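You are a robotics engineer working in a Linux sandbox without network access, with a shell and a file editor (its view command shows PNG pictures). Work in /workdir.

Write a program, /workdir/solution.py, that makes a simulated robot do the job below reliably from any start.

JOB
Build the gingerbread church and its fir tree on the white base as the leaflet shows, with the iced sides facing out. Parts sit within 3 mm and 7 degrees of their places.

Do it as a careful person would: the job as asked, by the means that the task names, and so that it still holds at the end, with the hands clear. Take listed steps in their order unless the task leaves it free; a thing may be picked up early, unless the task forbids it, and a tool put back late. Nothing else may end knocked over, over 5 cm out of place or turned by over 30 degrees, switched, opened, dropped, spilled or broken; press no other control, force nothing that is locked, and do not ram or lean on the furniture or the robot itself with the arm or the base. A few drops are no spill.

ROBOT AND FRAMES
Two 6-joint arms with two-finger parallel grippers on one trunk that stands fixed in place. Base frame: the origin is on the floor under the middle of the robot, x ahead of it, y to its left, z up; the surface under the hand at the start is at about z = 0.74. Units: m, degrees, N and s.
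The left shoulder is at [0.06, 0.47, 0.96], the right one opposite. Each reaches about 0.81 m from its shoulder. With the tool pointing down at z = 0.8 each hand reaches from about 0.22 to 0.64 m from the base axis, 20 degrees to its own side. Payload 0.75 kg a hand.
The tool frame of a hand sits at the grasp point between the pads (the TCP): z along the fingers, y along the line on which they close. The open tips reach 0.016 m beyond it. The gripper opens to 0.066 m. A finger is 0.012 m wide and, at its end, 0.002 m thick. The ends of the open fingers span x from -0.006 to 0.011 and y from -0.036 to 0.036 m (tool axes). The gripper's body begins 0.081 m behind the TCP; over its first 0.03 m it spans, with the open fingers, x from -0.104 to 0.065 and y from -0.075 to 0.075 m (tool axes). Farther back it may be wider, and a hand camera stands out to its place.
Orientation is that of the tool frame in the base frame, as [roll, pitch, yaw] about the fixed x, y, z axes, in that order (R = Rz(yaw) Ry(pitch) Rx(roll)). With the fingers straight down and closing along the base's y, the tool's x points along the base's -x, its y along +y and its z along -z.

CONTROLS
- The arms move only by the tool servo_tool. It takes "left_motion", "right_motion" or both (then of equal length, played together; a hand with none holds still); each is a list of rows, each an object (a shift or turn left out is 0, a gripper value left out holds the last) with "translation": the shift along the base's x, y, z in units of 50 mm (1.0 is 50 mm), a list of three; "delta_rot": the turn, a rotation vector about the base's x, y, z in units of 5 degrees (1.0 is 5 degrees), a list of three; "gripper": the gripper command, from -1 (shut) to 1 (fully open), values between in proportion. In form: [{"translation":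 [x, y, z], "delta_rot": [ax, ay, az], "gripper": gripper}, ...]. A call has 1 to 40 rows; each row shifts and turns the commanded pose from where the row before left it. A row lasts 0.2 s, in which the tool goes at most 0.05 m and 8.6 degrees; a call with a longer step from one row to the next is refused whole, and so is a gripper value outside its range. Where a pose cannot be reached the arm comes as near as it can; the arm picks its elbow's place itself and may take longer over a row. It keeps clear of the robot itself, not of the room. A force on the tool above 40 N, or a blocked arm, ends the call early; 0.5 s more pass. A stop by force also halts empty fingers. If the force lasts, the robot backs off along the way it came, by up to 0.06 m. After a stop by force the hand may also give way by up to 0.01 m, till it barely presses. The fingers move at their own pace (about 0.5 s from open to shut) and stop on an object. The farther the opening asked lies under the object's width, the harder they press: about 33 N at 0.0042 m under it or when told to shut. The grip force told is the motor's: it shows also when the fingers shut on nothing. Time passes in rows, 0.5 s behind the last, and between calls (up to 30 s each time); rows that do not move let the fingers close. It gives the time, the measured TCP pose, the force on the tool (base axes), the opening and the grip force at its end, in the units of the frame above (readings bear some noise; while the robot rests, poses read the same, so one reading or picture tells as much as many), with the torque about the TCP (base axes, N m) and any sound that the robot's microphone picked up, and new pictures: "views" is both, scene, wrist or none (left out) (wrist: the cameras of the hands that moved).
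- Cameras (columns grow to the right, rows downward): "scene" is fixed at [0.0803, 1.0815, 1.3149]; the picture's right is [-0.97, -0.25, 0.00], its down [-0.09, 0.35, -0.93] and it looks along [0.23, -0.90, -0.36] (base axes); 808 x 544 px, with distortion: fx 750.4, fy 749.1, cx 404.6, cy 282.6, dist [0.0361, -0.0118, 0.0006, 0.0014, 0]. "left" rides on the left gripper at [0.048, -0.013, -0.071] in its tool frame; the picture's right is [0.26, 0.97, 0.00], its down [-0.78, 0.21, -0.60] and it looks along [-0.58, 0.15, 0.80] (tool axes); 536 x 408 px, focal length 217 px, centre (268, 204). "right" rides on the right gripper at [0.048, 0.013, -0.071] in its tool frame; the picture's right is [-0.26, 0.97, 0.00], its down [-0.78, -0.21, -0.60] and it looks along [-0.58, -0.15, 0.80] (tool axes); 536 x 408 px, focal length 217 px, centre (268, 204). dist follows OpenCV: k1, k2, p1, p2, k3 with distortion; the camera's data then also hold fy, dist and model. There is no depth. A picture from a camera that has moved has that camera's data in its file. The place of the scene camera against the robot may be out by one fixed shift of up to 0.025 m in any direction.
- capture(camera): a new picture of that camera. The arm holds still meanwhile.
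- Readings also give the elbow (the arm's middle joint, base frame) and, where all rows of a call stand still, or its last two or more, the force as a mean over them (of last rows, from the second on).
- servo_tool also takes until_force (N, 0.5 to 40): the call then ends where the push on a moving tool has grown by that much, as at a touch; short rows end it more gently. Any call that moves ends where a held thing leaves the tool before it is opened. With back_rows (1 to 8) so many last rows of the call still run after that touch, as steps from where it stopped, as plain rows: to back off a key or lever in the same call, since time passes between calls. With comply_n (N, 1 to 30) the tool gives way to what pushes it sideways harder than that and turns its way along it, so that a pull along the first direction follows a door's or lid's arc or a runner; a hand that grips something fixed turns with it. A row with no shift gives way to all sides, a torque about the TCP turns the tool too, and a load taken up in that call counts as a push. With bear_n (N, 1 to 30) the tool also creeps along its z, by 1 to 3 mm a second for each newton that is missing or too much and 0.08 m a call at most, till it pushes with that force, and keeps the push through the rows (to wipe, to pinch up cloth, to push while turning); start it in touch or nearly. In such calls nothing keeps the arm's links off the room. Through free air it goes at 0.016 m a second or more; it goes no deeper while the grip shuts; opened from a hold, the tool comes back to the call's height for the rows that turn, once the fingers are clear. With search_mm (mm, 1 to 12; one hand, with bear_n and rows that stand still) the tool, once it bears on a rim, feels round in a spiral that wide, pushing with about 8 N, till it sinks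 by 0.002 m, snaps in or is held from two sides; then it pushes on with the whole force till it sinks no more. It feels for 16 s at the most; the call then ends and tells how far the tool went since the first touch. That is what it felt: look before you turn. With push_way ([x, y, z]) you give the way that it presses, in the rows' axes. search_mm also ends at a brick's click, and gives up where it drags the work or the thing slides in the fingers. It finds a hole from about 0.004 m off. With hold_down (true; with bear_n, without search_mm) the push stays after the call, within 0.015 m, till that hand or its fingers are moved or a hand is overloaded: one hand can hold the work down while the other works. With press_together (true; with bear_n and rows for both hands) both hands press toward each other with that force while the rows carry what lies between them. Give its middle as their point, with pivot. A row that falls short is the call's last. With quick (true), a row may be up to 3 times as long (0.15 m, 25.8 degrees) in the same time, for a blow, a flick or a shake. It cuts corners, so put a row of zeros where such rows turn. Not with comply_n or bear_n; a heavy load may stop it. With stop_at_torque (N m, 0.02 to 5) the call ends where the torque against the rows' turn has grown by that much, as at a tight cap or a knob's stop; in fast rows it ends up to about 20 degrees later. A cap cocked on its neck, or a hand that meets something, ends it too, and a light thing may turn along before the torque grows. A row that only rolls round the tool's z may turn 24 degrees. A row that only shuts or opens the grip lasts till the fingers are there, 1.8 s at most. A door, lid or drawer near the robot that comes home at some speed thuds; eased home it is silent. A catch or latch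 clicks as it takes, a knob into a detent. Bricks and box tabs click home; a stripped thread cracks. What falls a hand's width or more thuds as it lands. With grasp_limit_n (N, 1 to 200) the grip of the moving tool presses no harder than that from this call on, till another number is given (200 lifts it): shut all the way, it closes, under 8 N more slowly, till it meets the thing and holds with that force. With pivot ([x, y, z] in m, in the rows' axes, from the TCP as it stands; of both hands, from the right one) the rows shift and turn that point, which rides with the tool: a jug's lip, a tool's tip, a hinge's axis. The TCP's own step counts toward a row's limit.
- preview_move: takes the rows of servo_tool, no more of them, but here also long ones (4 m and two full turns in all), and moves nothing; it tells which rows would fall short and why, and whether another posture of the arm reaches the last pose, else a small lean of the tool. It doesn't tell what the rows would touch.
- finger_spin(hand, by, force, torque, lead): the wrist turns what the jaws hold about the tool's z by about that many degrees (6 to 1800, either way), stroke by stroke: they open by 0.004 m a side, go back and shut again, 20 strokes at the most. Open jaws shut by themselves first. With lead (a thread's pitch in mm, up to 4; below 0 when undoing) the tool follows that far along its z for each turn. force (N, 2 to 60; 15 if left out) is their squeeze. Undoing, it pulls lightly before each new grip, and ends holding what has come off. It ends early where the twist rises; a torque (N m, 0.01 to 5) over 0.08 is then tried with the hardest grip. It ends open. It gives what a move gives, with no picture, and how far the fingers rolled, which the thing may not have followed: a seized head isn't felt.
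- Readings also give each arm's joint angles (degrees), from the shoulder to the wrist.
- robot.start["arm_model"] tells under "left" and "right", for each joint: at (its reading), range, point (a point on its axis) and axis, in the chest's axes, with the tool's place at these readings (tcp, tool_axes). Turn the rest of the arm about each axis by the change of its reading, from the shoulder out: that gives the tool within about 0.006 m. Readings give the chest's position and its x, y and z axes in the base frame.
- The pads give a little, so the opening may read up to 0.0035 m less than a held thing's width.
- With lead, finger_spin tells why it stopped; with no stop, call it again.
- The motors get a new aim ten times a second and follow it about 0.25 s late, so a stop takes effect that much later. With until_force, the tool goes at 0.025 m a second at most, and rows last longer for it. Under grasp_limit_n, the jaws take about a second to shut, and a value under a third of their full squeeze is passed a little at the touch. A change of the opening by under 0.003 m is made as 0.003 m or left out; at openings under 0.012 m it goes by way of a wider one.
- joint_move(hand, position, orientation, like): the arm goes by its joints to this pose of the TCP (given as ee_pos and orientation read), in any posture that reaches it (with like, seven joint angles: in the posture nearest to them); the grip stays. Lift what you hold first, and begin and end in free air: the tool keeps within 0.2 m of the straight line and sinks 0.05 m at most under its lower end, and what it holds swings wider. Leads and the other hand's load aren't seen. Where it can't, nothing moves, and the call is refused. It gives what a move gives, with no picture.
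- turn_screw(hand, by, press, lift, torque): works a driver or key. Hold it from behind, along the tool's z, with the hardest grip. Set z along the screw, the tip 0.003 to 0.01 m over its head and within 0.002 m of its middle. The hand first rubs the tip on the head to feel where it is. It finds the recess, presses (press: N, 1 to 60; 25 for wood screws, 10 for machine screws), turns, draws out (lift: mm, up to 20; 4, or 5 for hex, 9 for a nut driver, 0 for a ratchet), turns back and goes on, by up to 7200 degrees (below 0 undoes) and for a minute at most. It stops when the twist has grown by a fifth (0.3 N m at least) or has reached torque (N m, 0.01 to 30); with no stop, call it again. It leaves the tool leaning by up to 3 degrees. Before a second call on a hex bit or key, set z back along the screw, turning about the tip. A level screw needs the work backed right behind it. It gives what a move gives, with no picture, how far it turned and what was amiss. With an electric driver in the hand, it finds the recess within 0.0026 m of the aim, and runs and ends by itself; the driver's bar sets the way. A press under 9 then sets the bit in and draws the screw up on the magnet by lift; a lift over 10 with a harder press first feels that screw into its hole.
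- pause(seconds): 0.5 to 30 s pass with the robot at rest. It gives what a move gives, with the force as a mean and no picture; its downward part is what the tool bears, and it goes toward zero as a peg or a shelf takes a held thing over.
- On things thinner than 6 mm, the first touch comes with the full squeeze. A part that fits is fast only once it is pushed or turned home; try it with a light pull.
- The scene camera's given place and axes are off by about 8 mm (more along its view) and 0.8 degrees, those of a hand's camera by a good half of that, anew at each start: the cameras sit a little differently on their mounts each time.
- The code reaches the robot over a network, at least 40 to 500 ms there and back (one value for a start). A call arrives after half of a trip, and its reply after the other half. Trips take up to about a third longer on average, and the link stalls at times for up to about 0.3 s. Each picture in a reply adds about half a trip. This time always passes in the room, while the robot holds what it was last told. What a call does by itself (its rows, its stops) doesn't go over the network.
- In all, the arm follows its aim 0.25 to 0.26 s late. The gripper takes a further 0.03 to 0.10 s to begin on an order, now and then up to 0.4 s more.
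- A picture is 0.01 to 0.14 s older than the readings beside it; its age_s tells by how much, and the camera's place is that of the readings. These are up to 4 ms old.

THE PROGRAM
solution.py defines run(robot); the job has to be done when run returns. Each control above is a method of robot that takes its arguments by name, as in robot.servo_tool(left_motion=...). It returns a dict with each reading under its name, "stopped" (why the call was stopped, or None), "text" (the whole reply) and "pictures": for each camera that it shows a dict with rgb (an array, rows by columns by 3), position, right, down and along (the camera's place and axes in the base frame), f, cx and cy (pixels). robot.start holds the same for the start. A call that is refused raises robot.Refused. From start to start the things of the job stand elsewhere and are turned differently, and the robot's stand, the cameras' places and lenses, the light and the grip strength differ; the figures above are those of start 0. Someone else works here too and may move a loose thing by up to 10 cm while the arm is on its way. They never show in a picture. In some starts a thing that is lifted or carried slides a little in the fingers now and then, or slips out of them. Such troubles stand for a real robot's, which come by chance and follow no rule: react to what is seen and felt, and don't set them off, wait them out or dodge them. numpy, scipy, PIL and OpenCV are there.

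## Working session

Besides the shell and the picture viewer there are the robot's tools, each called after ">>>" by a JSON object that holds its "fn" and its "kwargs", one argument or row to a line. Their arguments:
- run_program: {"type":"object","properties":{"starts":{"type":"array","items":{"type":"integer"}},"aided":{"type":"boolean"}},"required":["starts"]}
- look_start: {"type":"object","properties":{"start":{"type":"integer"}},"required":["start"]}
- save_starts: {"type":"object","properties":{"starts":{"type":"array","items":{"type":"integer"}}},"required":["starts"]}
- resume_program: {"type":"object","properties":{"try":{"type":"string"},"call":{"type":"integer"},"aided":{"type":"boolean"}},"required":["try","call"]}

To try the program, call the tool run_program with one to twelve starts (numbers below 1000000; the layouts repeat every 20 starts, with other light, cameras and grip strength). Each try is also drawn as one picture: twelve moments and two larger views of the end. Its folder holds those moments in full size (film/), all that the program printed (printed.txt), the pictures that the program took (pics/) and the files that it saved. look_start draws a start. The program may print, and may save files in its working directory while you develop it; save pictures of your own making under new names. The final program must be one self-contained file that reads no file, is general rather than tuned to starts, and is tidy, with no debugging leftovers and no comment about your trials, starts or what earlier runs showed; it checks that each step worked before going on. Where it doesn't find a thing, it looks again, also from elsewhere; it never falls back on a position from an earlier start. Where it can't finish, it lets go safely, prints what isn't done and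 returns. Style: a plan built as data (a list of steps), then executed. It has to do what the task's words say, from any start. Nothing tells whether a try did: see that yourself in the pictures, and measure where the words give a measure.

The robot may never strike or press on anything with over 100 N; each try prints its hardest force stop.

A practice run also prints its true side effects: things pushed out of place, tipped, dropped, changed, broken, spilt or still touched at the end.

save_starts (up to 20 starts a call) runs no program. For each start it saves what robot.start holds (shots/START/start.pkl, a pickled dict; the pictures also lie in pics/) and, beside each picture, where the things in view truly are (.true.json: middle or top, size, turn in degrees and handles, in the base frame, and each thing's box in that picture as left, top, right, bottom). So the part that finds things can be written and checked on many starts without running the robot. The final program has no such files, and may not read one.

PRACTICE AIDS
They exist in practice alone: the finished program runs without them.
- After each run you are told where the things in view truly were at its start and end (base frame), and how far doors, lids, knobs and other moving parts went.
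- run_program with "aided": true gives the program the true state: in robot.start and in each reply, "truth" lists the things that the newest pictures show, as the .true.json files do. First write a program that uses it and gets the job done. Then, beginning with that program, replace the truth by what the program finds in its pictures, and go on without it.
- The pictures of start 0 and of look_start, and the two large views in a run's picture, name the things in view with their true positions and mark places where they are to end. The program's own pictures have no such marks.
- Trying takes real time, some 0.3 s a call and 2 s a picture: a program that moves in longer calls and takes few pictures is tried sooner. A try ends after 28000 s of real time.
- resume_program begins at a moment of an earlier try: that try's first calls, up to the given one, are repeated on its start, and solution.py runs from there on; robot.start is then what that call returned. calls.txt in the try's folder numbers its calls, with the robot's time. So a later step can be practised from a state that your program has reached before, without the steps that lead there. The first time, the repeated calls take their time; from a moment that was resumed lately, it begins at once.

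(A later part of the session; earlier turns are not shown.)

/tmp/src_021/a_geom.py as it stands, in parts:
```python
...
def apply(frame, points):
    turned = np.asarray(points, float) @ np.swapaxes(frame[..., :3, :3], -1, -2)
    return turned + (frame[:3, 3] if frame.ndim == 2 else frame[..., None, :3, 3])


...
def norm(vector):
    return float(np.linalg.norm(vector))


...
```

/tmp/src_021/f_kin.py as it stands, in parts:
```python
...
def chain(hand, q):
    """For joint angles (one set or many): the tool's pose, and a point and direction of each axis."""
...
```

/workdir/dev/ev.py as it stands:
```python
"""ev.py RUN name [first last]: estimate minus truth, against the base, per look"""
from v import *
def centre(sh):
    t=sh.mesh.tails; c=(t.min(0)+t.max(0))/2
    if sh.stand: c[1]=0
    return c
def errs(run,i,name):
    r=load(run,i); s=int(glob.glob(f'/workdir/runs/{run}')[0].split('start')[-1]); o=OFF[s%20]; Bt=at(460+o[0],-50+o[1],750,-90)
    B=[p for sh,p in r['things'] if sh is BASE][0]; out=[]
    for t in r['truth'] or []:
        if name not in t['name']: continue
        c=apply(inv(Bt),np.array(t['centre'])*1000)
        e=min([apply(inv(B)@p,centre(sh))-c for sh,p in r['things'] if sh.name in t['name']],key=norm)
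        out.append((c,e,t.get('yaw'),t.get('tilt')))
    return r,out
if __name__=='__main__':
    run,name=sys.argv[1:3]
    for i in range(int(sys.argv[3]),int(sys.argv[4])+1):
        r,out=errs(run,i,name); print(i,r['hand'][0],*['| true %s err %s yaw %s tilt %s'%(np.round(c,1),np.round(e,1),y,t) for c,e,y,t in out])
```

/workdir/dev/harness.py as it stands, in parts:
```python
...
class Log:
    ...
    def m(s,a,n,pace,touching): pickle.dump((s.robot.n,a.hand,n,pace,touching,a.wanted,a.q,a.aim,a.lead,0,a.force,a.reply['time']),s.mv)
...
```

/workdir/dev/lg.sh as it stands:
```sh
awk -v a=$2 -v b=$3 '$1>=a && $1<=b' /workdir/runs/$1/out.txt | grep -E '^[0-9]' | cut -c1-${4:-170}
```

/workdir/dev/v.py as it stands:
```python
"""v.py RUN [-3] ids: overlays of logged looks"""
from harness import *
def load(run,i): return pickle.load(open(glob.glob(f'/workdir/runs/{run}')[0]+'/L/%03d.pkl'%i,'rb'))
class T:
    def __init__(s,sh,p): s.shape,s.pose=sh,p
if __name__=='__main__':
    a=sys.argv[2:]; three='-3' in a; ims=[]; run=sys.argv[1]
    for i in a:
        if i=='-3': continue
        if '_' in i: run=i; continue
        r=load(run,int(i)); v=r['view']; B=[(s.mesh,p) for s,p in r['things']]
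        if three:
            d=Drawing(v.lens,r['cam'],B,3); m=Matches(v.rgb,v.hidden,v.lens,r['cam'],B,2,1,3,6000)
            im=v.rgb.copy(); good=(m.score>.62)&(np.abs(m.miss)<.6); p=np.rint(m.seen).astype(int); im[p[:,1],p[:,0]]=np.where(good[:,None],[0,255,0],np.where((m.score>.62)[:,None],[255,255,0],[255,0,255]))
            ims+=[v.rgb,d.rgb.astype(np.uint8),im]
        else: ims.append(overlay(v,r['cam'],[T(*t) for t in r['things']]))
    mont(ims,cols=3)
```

View /tmp/m.png

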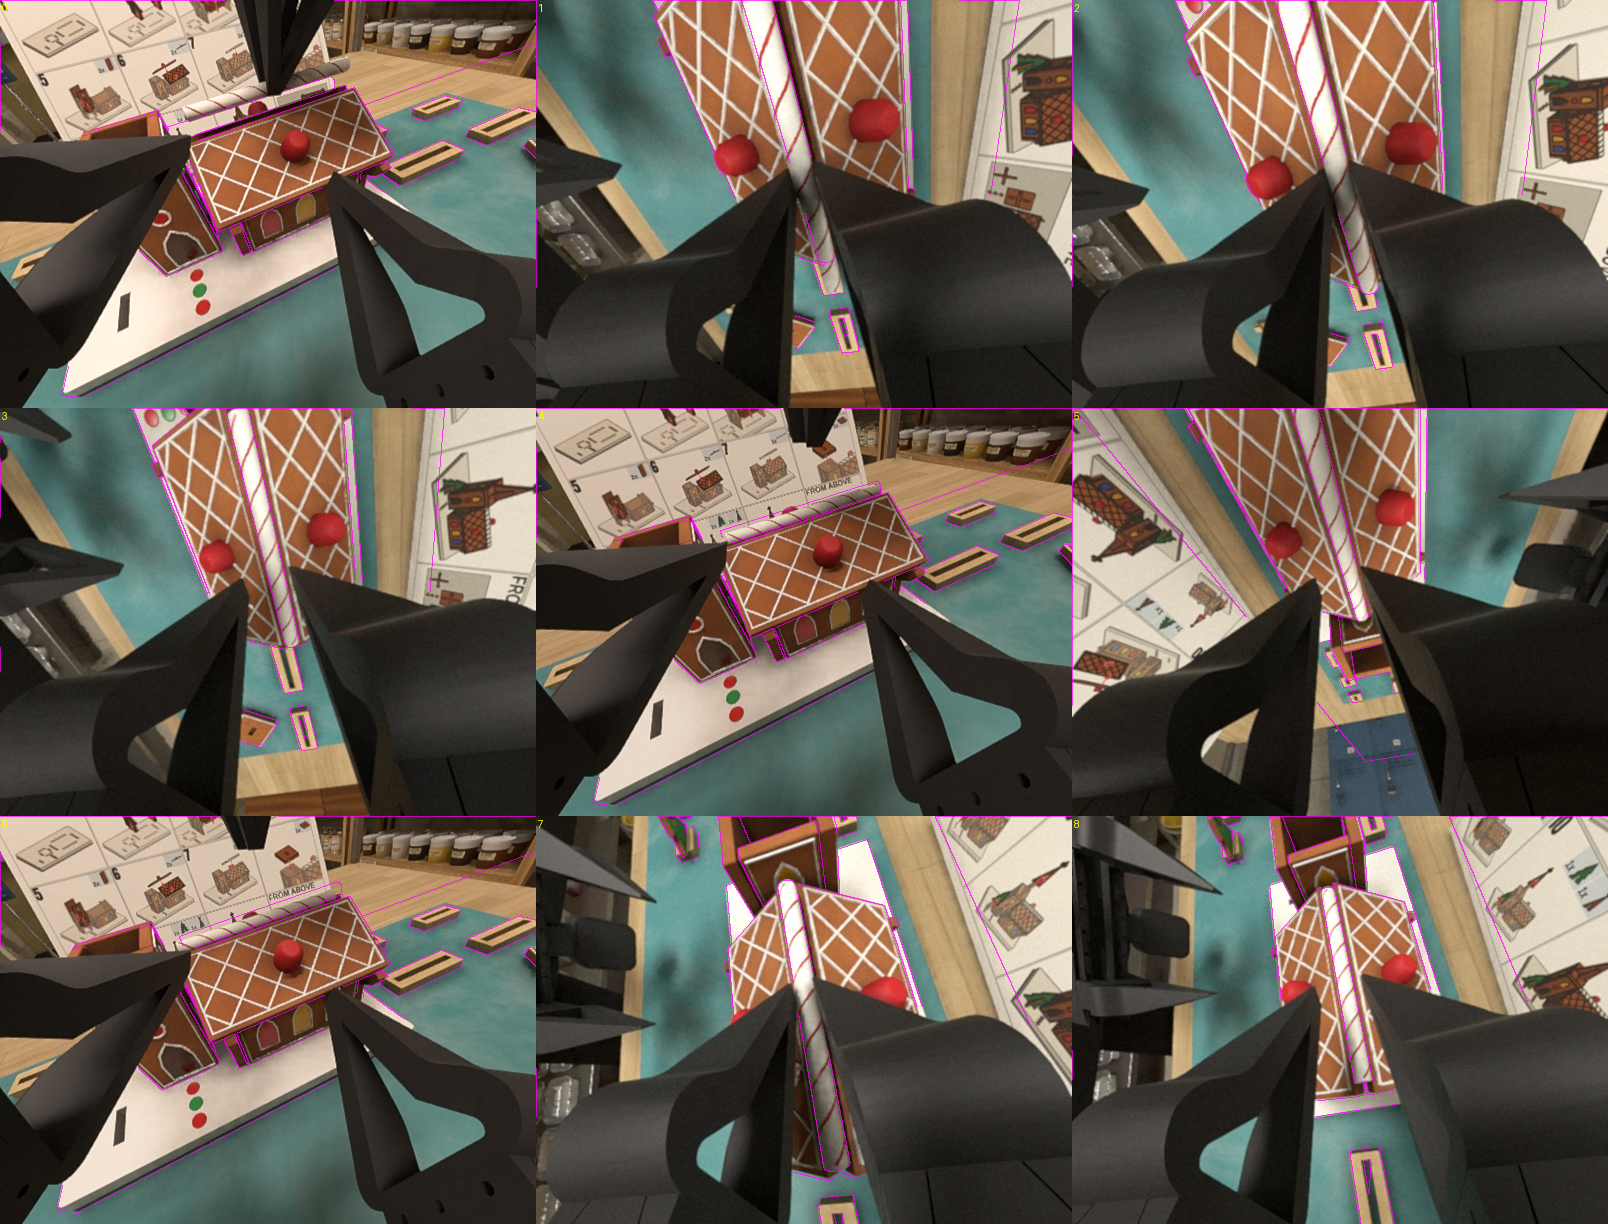

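```bash
cd /workdir && ls runs/023_start45 | head -40; cat > dev/fin.py <<'EOF'
"""fin.py RUN...: last true place of each part against its place (base frame, mm), from the logged truth"""
from ev import *
def homes():
    out=[]; P={BASE:np.eye(4)}
    for s in PLAN:
        p=P[s.anchor]@s.place; P[s.shape]=p; out.append((s.shape.name,apply(p,centre(s.shape))))
    return out
if __name__=='__main__':
  for run in sys.argv[1:]:
    d=glob.glob(f'/workdir/runs/{run}')[0]; s=int(d.split('start')[-1]); o=OFF[s%20]; Bt=at(460+o[0],-50+o[1],750,-90)
    n=len(glob.glob(d+'/L/*.pkl')); H=homes(); last=[None]*len(H); hist=[[] for _ in H]
    for i in range(n):
        for t in load(run,i)['truth'] or []:
            c=apply(inv(Bt),np.array(t['centre'])*1000)
            for k,(name,h) in enumerate(H):
                if name in t['name'] and norm(c-h)<8:
                    last[k]=c-h; e=tuple(np.round(c-h).astype(int).tolist())
                    if not hist[k] or hist[k][-1][1]!=e: hist[k].append((i,e))
    print(run)
    for (name,h),l,hi in zip(H,last,hist): print('  %-18s'%name,None if l is None else np.round(l,1),' '.join('%d:%s'%(i,','.join(map(str,e))) for i,e in hi[-6:]))
EOF
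cd dev && python fin.py 023_start45 023_start33 021_start23 2>&1 | tail -60
```

```text
L
calls.txt
film
film.png
moves.pkl
out.txt
pics
printed.txt
solution.py
state00.pkl
state01.pkl
state02.pkl
state03.pkl
state04.pkl
state05.pkl
state06.pkl
state07.pkl
state08.pkl
state09.pkl
state10.pkl
state11.pkl
state12.pkl
state13.pkl
state14.pkl
state15.pkl
023_start45
  gable wall         [0. 0. 0.] 18:0,0,0 42:-3,0,0 43:0,0,0
  gable wall         [0. 0. 0.] 25:0,0,0 34:0,1,0 81:0,0,0
  long wall          [0. 1. 0.] 33:0,1,0 34:0,0,0 147:0,1,0
  long wall          [0. 1. 0.] 43:-1,0,0 73:0,0,0 114:0,1,0
  narrow tower wall  [1.  1.  0.5] 51:0,0,0 73:0,1,0 154:1,1,0
  narrow tower wall  [ 0.   1.  -0.5] 58:0,0,0 121:0,1,0
  wide tower wall    [0.  1.  0.5] 66:0,1,0 67:0,0,0 124:0,1,0 125:0,2,0 139:0,1,0
  wide tower wall    [ 0.   1.  -0.5] 73:0,-1,0 74:0,0,0 114:0,1,0 125:0,0,0 139:0,1,0
  roof               [ 1.  -0.3 -0.2] 80:0,-1,2 81:-1,1,4 82:1,1,4 83:0,1,3 84:0,0,2 85:1,0,0
  roof               [-2.   0.3 -0.2] 91:0,0,3 92:0,1,2 93:-1,0,2 94:-2,0,0
  peppermint stick   [2.  0.  0.8] 102:-1,1,6 103:0,0,6 104:1,0,1 114:2,0,1
  tower lid          [2.  2.  0.2] 124:0,2,0 125:0,3,0 139:1,3,-1 140:1,2,0 153:2,2,-1 154:2,2,0
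  fir tree foot      [ 0.   0.  -0.5] 132:1,0,0 133:0,0,0 146:1,0,0 147:0,0,0
  spire foot         [ 2.   2.  -0.2] 139:2,2,0 140:1,2,0 147:2,2,0 150:1,2,0 153:2,2,0
  fir tree top       [1. 0. 0.] 146:1,0,0
  spire top          [2.  2.  0.5] 153:2,2,0
023_start33
  gable wall         [0. 1. 0.] 94:0,0,0 107:0,1,0 115:0,0,0 119:0,1,0 124:-1,1,0 125:0,1,0
  gable wall         [0. 1. 0.] 24:1,0,0 25:0,0,0 119:0,1,0
  long wall          [0. 0. 0.] 32:0,0,0
  long wall          [1. 0. 0.] 46:1,0,0 47:0,0,0 169:1,0,0
  narrow tower wall  [ 0.   1.  -0.5] 56:-1,1,0 57:0,1,0 77:0,0,0 84:0,1,0
  narrow tower wall  [ 0.   1.  -0.5] 67:0,1,0 77:0,0,0 175:0,1,0
  wide tower wall    [0.  1.  0.5] 77:0,2,0 78:0,0,0 142:0,1,0 162:0,0,0 168:0,1,0
  wide tower wall    [ 1.   1.  -0.5] 84:0,0,0 151:1,0,0 175:1,1,0
  roof               [-1.   0.7 -0.2] 91:-1,0,2 93:0,1,3 94:0,0,0 119:-1,1,0 124:-2,1,0 125:-1,1,0
  roof               [-1.   1.3 -0.2] 102:1,0,2 103:0,0,2 104:0,0,0 119:-1,1,0 124:-2,1,0 125:-1,1,0
  peppermint stick   [0.  1.  0.8] 125:-6,0,5 126:-5,1,5 127:-5,1,1 134:1,0,5 135:0,0,6 136:0,1,1
  tower lid          [1.  2.  0.2] 142:0,2,-1 143:0,2,0 162:0,1,-1 175:1,2,-1 176:1,2,0
  fir tree foot      [ 0.   1.  -0.5] 150:0,1,0 168:1,0,0 169:0,1,0
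  spire foot         [ 1.   2.  -0.2] 161:0,2,1 162:0,1,0 175:1,1,0 176:1,2,0
  fir tree top       [1. 1. 0.] 168:1,1,0
  spire top          [2.  2.  0.5] 175:1,2,0 176:2,2,0
021_start23
  gable wall         [-1.  1.  0.] 22:-1,0,0 23:0,0,0 116:0,1,0 117:-2,1,0 121:-1,1,0
  gable wall         [0. 1. 0.] 30:0,0,0 116:0,1,0
  long wall          [-1.  0.  0.] 38:-1,0,0
  long wall          [-1.  0.  0.] 47:-1,0,0
  narrow tower wall  [ 0.   1.  -0.5] 55:0,0,0 117:0,1,0
  narrow tower wall  [ 0.   0.  -0.5] 65:0,0,0 130:-1,0,0 162:0,0,0
  wide tower wall    [0.  1.  0.5] 75:0,2,0 76:0,0,0 117:0,1,0 149:0,2,0 162:0,1,0
  wide tower wall    [ 0.   1.  -0.5] 82:0,0,0 117:0,1,0
  roof               [ 0.   0.7 -0.2] 89:0,1,2 90:0,0,0 96:1,0,0 116:0,1,0
  roof               [-3.   1.3 -0.2] 96:-1,0,3 97:0,0,2 98:1,0,0 101:0,0,0 116:0,1,0 117:-3,1,0
  peppermint stick   [-1.   1.   0.8] 111:-2,1,7 112:-1,0,7 113:-1,0,1 116:-1,1,1
  tower lid          [-1.   3.   0.2] 128:-2,2,-1 129:-1,2,-1 130:-2,2,0 148:-2,3,0 162:-2,3,-1 163:-1,3,0
  fir tree foot      [ 0.   0.  -0.5] 137:0,0,0
  spire foot         [-1.   3.  -0.2] 148:-3,3,0 149:-3,4,0 162:-1,3,0
  fir tree top       [0. 0. 0.] 155:1,0,0 156:0,0,0
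  spire top          [-1.   3.   0.5] 162:-1,3,0
```

```bash
cd /workdir && bash dev/lg.sh 023_start33 368 381 150 | grep -v '#'; bash dev/lg.sh 023_start33 425 436 150| grep -v '#'; bash dev/lg.sh 023_start33 466 481 150| grep -v '#'; echo; bash dev/lg.sh 023_start45 352 362 150| grep -v '#'; bash dev/lg.sh 023_start45 388 400 150| grep -v '#'; echo; awk '/STEP 10/,/STEP 12/' runs/021_start23/out.txt | grep -v '#' | cut -c1-150;  awk '/STEP 13/,/STEP 14/' runs/021_start23/out.txt | grep -v '#' | cut -c1-150; awk '/STEP 15/,/over/' runs/021_start23/out.txt | grep -v '#' | cut -c1-150
```

```text
370 above [1.44 0.68 14.94 | -0.06 -0.36 -0.03]
371 hover [-0.2 -0.5  1. ] [0.6 1.2 2.6]
372 peck 0 [ 0. -0.] [-1.52 0.06 5.11 | -0.01 -0.03 0.33] 3.50 [0.1 0.2 5.2] 16.40
373 peck 0 [ 0. -0.] [-1.76 -0.21 3.78 | 0.21 -0.27 0.52] 1.61 [1.6 3.6 7.1] 16.40
374 hover [-1.   2.  -1.5] [ 3.5  3.7 -4.8]
375 hover [ 0.6  0.2 -1. ] [ 6.3  8.5 -4. ]
376 peck 1 [-0.1 -0.1] [0.63 0.01 1.21 | -0.31 -0.07 -0.11] 0.28 [0.5 0.3 4. ] 16.50
377 peck 1 [-0.1 -0.1] [0.62 0.65 0.01 | -0.11 0.00 -0.20] -2.50 [1.5 2.4 6. ] 17.20
378 seen [0.82 1.04 -0.10 | -0.05 -0.06 -0.21]
381 PLACED tower lid [0.67 1.18 -0.31 | -0.27 0.29 -0.08] 1.44 0.40
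381 STEP 12 fir tree foot
381 transfer 2.0 fir tree foot left [12.  0. 40.] t20
428 above [1.99 0.47 14.61 | -0.47 1.85 -0.14]
429 hover [-0.9  1.5  0.3] [0.9 0.5 2.9]
430 hover [-0.9  0.9 -0.6] [1.2 1.7 2.1]
431 peck 0 [ 0. -0.] [-0.26 0.13 3.50 | -0.06 0.21 0.02] 4.00 [-5.6 -8.3  2.1] 21.10
432 peck 0 [ 0. -0.] [-0.26 -0.46 0.38 | -0.19 0.08 -0.10] -0.00 [0.3 1.9 2.6] 20.40
433 seen [-0.28 -0.64 0.28 | -0.11 0.40 -0.11]
436 PLACED spire foot [0.11 -0.34 0.29 | 0.02 -0.99 -0.25] 0.59 1.02
436 STEP 14 fir tree top
436 transfer 1.6 fir tree top left [ 0.  0. 55.] t20
470 above [0.29 2.25 55.85 | 0.44 -0.20 0.22]
471 hover [ 0.4  0.7 -1. ] [ 2.9 -1.2  2.3]
472 peck 0 [ 0. -0.] [0.13 -1.43 15.68 | -0.44 0.44 -0.00] 19.50 [-12.4   8.3   0.5] 21.70
473 peck 0 [ 0. -0.] [0.58 -0.39 9.87 | -0.08 0.25 -0.02] 8.67 [1.4 0.  3. ] 21.90
474 peck 0 [ 0. -0.] [0.86 -0.72 4.47 | -0.04 0.19 -0.07] 2.87 [ 1.3 -0.2  2.1] 22.40
475 peck 0 [ 0. -0.] [1.15 -0.80 0.56 | -0.23 -0.02 -0.16] -2.50 [-4.   3.3  3.9] 21.90
476 peck 0 [ 0. -0.] [1.04 -0.59 0.56 | -0.12 -0.10 -0.09] -4.00 [ 0.3 -0.4  4.9] 21.60
477 seen [0.86 -0.58 0.51 | 0.07 -0.31 -0.46]
481 PLACED spire top [0.80 0.24 0.63 | 0.02 -0.03 0.09] 1.02 0.10

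355 above [-1.16 -0.06 20.21 | 0.37 0.34 -0.39]
356 hover [ 0.5  0.5 -1. ] [-0.9  0.2  2.4]
357 peck 0 [ 0. -0.] [-0.50 -0.26 3.06 | -0.23 0.08 0.21] 4.00 [-2.6  2.1  2.3] 22.90
358 peck 0 [ 0. -0.] [-0.09 0.08 -0.53 | -0.32 0.18 0.12] -0.44 [ 4.4 -3.9  5.3] 23.00
359 seen [-0.11 0.10 -0.60 | -0.05 0.32 0.02]
362 PLACED spire foot [0.07 1.30 -1.01 | 0.56 -0.47 -0.08] 1.45 0.74
362 STEP 14 fir tree top
362 transfer 1.0 fir tree top left [ 0.  0. 55.] t10
390 above [-1.65 0.23 56.85 | -0.05 0.51 -0.15]
391 hover [-0.2  1.  -1. ] [ 3.  -0.9  3.8]
392 peck 0 [ 0. -0.] [-0.79 0.55 20.01 | 0.19 0.19 0.06] 19.50 [0.  0.2 3. ] 21.50
393 peck 0 [ 0. -0.] [-1.72 0.01 15.72 | 0.11 0.19 0.05] 16.52 [ 3.9 -2.4  3.2] 20.90
394 peck 0 [ 0. -0.] [-1.72 -0.40 8.15 | 0.12 0.18 0.17] 8.72 [-0.7  1.4  2.4] 21.50
395 peck 0 [ 0. -0.] [-0.72 -0.04 1.84 | -0.04 0.18 0.10] 1.15 [ 1.6 -1.4  3.2] 20.90
396 peck 0 [ 0. -0.] [-0.36 -0.04 0.06 | -0.04 -0.02 0.08] -2.50 [ 3.1 -1.7  5.5] 21.30
397 seen [-0.24 0.19 0.20 | 0.00 0.05 -0.07]
400 PLACED spire top [0.95 0.43 0.78 | -0.13 -0.76 -0.31] 0.98 0.83

229 STEP 10 peppermint stick
229 transfer 1.8 peppermint stick right [0. 0. 3.] t20
231 grasp [0.65 0.49 1.88 | 0.25 0.04 -0.39]
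233 STOP False stopped in row 3 (right hand): the held thing left the tool; the commanded pose is now the measured one time: 681.5
left_ee_pos: [0.4749, 0.0003, 0.9667]
left_orientation: [-148.2, -53.8, -140.0]
left_wrist_force: [-2.6, 1.4, -0.1]
left_mean force: [-1.69, 1.64, 0.54]
left_ft_torque: [0.05, 0.04, -0.04]
left_grip_width: 0.0659
left_grip_force: 0.0
left_joint angles: [33.7, 44.0, 0.0, 59.1, 62.6, 65.3,
233 shut 1.75 8.60 16.60
234 TROUBLE the peppermint stick slipped out of the fingers
240 seen peppermint stick [ 289.1 -430.1  761.2] [-0.  0.  1.] 345 0.76 333 0.75 333 0.75 333 0.75
240 transfer 1.8 peppermint stick right [0. 0. 3.] t20
242 grasp [0.37 1.08 1.21 | -0.03 -0.55 -0.11]
245 shut 1.75 9.00 4.50
251 above [-1.32 0.75 5.97 | -0.15 -0.32 -0.06]
251 line [-1.32 0.75 -0.03 | -0.15 -0.32 -0.06]
255 line [-0.48 0.20 -0.05 | 0.15 -0.13 -0.04]
259 PLACED peppermint stick [-0.42 1.73 3.15 | 12.65 -1.83 -1.71] 3.61 2.50
259 TROUBLE the peppermint stick sits 4 mm and 3 degrees off
259 transfer 3.8 peppermint stick right [0. 0. 3.] t10
261 grasp [-1.67 0.04 6.47 | -0.86 -2.43 -1.28]
265 shut 1.75 11.70 12.40
270 above [0.03 0.17 6.59 | 1.88 -1.38 -0.28]
270 line [0.03 0.17 0.59 | 1.88 -1.38 -0.28]
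272 line [-0.52 -0.46 0.67 | 1.15 0.44 0.43]
275 PLACED peppermint stick [-0.06 -0.40 -0.37 | 1.18 -1.41 -0.08] 0.55 1.41
275 STEP 11 tower lid
275 transfer 2.1 tower lid right [ 0.  0. 12.] t20
277 grasp [-0.84 0.05 -2.05 | -0.06 0.50 -0.10]
279 shut 5.50 55.00 20.10
285 above [0.29 1.19 16.58 | -0.00 -0.14 -0.18]
286 hover [ 1.4 -0.6  0.5] [0.6 2.1 3.1]
287 peck 0 [ 0. -0.] [-0.49 -2.05 6.23 | -0.32 -0.16 0.06] 3.50 [ 0.9 -0.9  5. ] 20.50
288 peck 0 [ 0. -0.] [-0.20 -2.55 5.93 | -0.53 -0.17 0.15] 2.00 [2.3 3.2 7.4] 19.50
289 hover [ 0.6 -0.7 -0.3] [-0.8 -2.2 -5.4]
290 peck 1 [-0.1 -0.1] [0.92 -0.92 6.02 | -0.43 -0.08 0.52] 2.41 [1.9 1.1 7.2] 19.90
292 seen [0.92 -2.13 0.29 | 0.10 -0.39 0.73]
296 PLACED tower lid [1.18 -1.99 0.24 | -0.04 0.12 0.77] 2.33 0.78
296 STEP 12 fir tree foot
313 STEP 13 spire foot
313 transfer 5.4 spire foot left [-10.   0.  44.] t10 -> right [ 0.  0. 23.] t60 at [223.  -3. 961.]
315 grasp [-1.21 -1.18 1.13 | -0.02 0.28 0.21]
317 shut 3.10 6.60 24.70
321 grasp [-0.32 -0.23 1.89 | -0.14 -0.42 -0.58]
325 shut 3.10 7.00 27.40
329 transfer 2.2 spire foot right [-1.  0. 23.] t60
334 above [1.85 -2.01 15.37 | 0.61 -1.93 0.22]
335 hover [ 0.5 -0.2  0.4] [0.7 2.5 2.4]
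336 peck 0 [ 0. -0.] [-0.51 0.41 4.49 | -0.11 0.26 0.07] 4.00 [0.7 1.5 3.4] 27.60
337 peck 0 [ 0. -0.] [-0.45 0.07 1.93 | -0.11 0.28 -0.04] 0.99 [1.3 1.  2.9] 27.10
338 peck 0 [ 0. -0.] [-0.61 -0.26 -0.92 | -0.06 0.30 0.07] -2.50 [0.5 1.1 3.6] 27.60
339 seen [-0.69 -0.23 -0.81 | -0.32 0.41 0.31]
342 PLACED spire foot [-1.76 -0.21 0.30 | -0.29 0.81 -0.05] 1.39 0.86
342 STEP 14 fir tree top
362 STEP 15 spire top
362 transfer 2.0 spire top left [ 0.  0. 64.] t50
364 grasp [-1.75 1.55 1.15 | -0.19 0.30 -0.14]
366 shut 3.10 7.40 26.30
371 above [-0.43 -0.28 56.31 | -0.10 0.06 0.02]
372 hover [0.3 1.5 0.1] [ 1.9 -0.7  3.4]
```

```bash
cd /workdir/dev && cat > t57.py <<'EOF'
from harness import *
def moves(run):
    f=open(f'/workdir/runs/{run}/moves.pkl','rb'); M=[]
    while True:
        try: M.append(pickle.load(f))
        except EOFError: return M
if __name__=='__main__':
  for run in sys.argv[1:]:
    M={m[0]:m for m in moves(run)}
    L=[l.split() for l in open(f'/workdir/runs/{run}/out.txt') if l[0].isdigit()]
    seen=None
    for l in L:
        if l[1] in('seen','line') : seen=int(l[0]); kind=l[1]
        if l[1]=='PLACED':
            n=int(l[0]); hand=M[seen+1][1]
            ks=[k for k in range(seen-4,n+1) if k in M and M[k][1]==hand]
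            T=[chain(hand,M[k][6])[0] for k in ks]
            print('%-12s'%' '.join(l[2:4])[:12],hand[0],*['%s%s'%('*' if k==seen+1 else '',np.round(apply(b,PAD)-apply(a,PAD),1)) for k,a,b in zip(ks[1:],T,T[1:]) if norm(gap(a,b))>.01 or k>seen][-5:])
EOF
python t57.py 023_start45 023_start33
```

```text
gable wall   r [ 0.5  0.2 -4.6] [-0.4 -0.4 -1.1] *[-0.7 -1.3  0. ] [-0.8  0.3  0.2] [-25.8   0.3  31.6]
gable wall   r [ 0.4  0.4 -5.4] [ 0.   0.1 -1.5] *[ 0.1  0.2 -0. ] [0.7 0.7 1.5] [-0.6 -1.4 39.7]
long wall    r [ -0.9  -0.6 -13.8] [ 0.8  0.4 -2.7] *[0.1 0.  0. ] [-0.7 -0.2  0.1] [ -1.9 -17.4  28.1]
long wall    r [ 0.5  0.7 -5.6] [ 0.4  0.3 -0.2] *[0.1 0.1 0.7] [1.5 1.3 2.3] [ 0.4 -7.2 41.1]
narrow tower l [ 0.   0.  -2.2] [-0.1  0.3 -6.6] *[-0.3  0.4 -0.7] [-0.4  0.  -0.2] [-18.5  -1.1  33.7]
narrow tower l [-0.1 -0.2 -2.7] [ 0.3  0.2 -6.5] *[-0.3  0.2 -0.3] [ 0.4 -0.3  0.3] [-6.6 -0.4 35.3]
wide tower   l [ 0.2 -0.3 -1.7] [ 0.1  0.1 -1.2] *[0.5 0.2 0.1] [-0.1 -0.2  2.7] [ 0.1 24.1 30.6]
wide tower   l [ 0.2 -0.1 -5. ] [-0.2  0.2 -2.2] *[ 1.3 -0.4  0.1] [-0.   0.8  0.4] [-1.9 13.4 36.2]
roof [0.65   r [-1.2 -0.3 -1.1] [-0.3  0.2 -0.5] [-0.5 -0.7 -0.7] [0.1 0.6 0.3] [ -2.1 -20.5  33.1]
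roof [-1.83  r [ 0.4 -0.2  0. ] [0.4 0.2 0.3] *[0.2 0.7 0.4] [0.4 0.5 0.1] [-22.3   1.3  33.2]
peppermint s r [-0.1 -0.2  0.1] [ 0.3 -0.1  0.8] *[ 0.2 -0.2 -0.6] [-0.8 -0.2 -0. ] [ -0.6 -14.3  36.8]
tower lid    l [ 0.3 -0.4 -1.4] [ 0.8 -0.  -0.8] *[1.7 0.4 3.1] [0.4 0.2 0.5] [-18.6  -0.1  32. ]
fir tree     l [-0.1  0.1 -5.4] [ 0.2 -0.2 -1.9] *[-0.1  0.3  0.2] [-0.9  0.9 -0.1] [-13.8  -1.3  35.5]
spire foot   l [-0.2 -0.2 -6.5] [-0.5 -0.4 -3.6] *[-0.1 -0.2  0. ] [-0.1  0.  -0.3] [-19.5  -0.4  29.6]
fir tree     l [-0.8  0.6 -8.1] [ 1.2 -0.5 -5.1] *[0.4 0.2 0.2] [ 0.2 -0.3  0.5] [-2.   6.2 35.6]
spire top    l [ 0.7 -1.  -6.3] [ 0.1 -0.1 -1.8] *[0.2 0.3 0.3] [1.3 0.5 2.6] [ 0.4 26.  29.9]
gable wall   r [ 0.2  0.5 -4.6] [ 0.1 -0.  -1.1] *[-0.3  0.5  0.1] [0.6 0.3 1.8] [-5.6  0.2 39.5]
gable wall   r [-0.8 -0.1 -2.2] [ 0.   0.  -5.5] *[-0.1  0.1 -0.2] [ 0.  -0.1  0.2] [ 1.2  0.6 41. ]
long wall    r [ 0.1  0.2 -3.2] [-0.1 -0.2 -6.1] *[ 0.2  0.  -0.3] [0.8 0.5 0.3] [ 0.6 -5.7 37.5]
long wall    r [-0.1  0.1 -3.1] [-0.1 -0.2 -4.9] *[-0.1  0.3 -0. ] [-0.8  0.1  0.4] [ 0.9  0.1 39.9]
narrow tower r [ 0.   0.7 -2.7] [-0.2  0.1 -5.9] *[ 0.   0.3 -0.1] [-0.1  0.3  0.1] [-38.4  -0.    7.5]
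narrow tower r [-0.  -0.6 -2.6] [ 0.6  0.7 -5.3] *[0.  0.5 0. ] [0.1 0.4 0.2] [-18.7  -0.4  34.7]
wide tower   r [ 0.7  0.2 -3.7] [ 0.3  0.  -0.1] *[-0.   0.3  0. ] [0.6 0.3 2.2] [  1.1 -24.8  31.3]
wide tower   l [-0.  -0.3 -2.3] [ 0.  -0.4 -5.5] *[ 0.8 -0.1  0.2] [ 0.1 -0.1  0. ] [-0.7 25.1 26.9]
roof [-0.02  r [ 0.3 -0.7  0.5] [ 0.6 -0.4  0.2] *[-0.1  0.2 -0.2] [-0.  -0.1  0.1] [-7.3 -8.4 39.1]
roof [0.16   r [-0.1  0.7 -1. ] [ 0.1 -0.3  0.4] *[-0.3  0.7 -0.2] [ 0.4 -0.4  0.5] [-15.7   2.8  36.9]
peppermint s r [0.  0.1 0. ] [0.  0.2 0.1] *[-1.2  0.1 -0.3] [ 0.2 -0.4  0. ] [-2.1 -5.9 38.7]
peppermint s r [ 0.2 -0.2 -0.3] [ 0.1 -0.   0.5] *[ 0.3  0.  -0.4] [ 0.1 -0.1  0.3] [ 3.9 -4.8 42.4]
peppermint s r [-1.7 -0.7 -2.4] [-0.   0.2  1.1] *[-0.1 -0.1  0.2] [0.3 0.3 0.5] [  1.3 -29.8  25.3]
tower lid    r [-0.4 -0.8 -4.6] [ 0.5  0.1 -1.2] *[ 0.2 -0.2  0.4] [ 0.5 -0.1  0.5] [-17.9  -1.4  34.6]
fir tree     l [-0.1 -0.1 -2.3] [ 0.1 -0.  -0.2] *[-0.1 -0.2 -0.2] [ 0.  -0.1  0.3] [-14.8  -0.4  34.9]
spire foot   r [ 0.9 -0.8 -6.5] [-0.1 -0.4 -3.2] *[-0.   0.2 -0.5] [-0.6  0.3  0.3] [-34.5   0.8  18.7]
fir tree     l [ 1.3  0.7 -7.4] [ 0.5 -0.  -3.3] *[ 0.8 -0.1 -0.2] [ 0.2 -0.5 -1.4] [ 0.3 13.3 33. ]
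spire top    l [ 0.3 -0.  -3.8] [0.1 0.2 0. ] *[0.8 0.2 0.2] [ 0.4 -1.2  5.5] [ 1.3 36.6 10.8]
```

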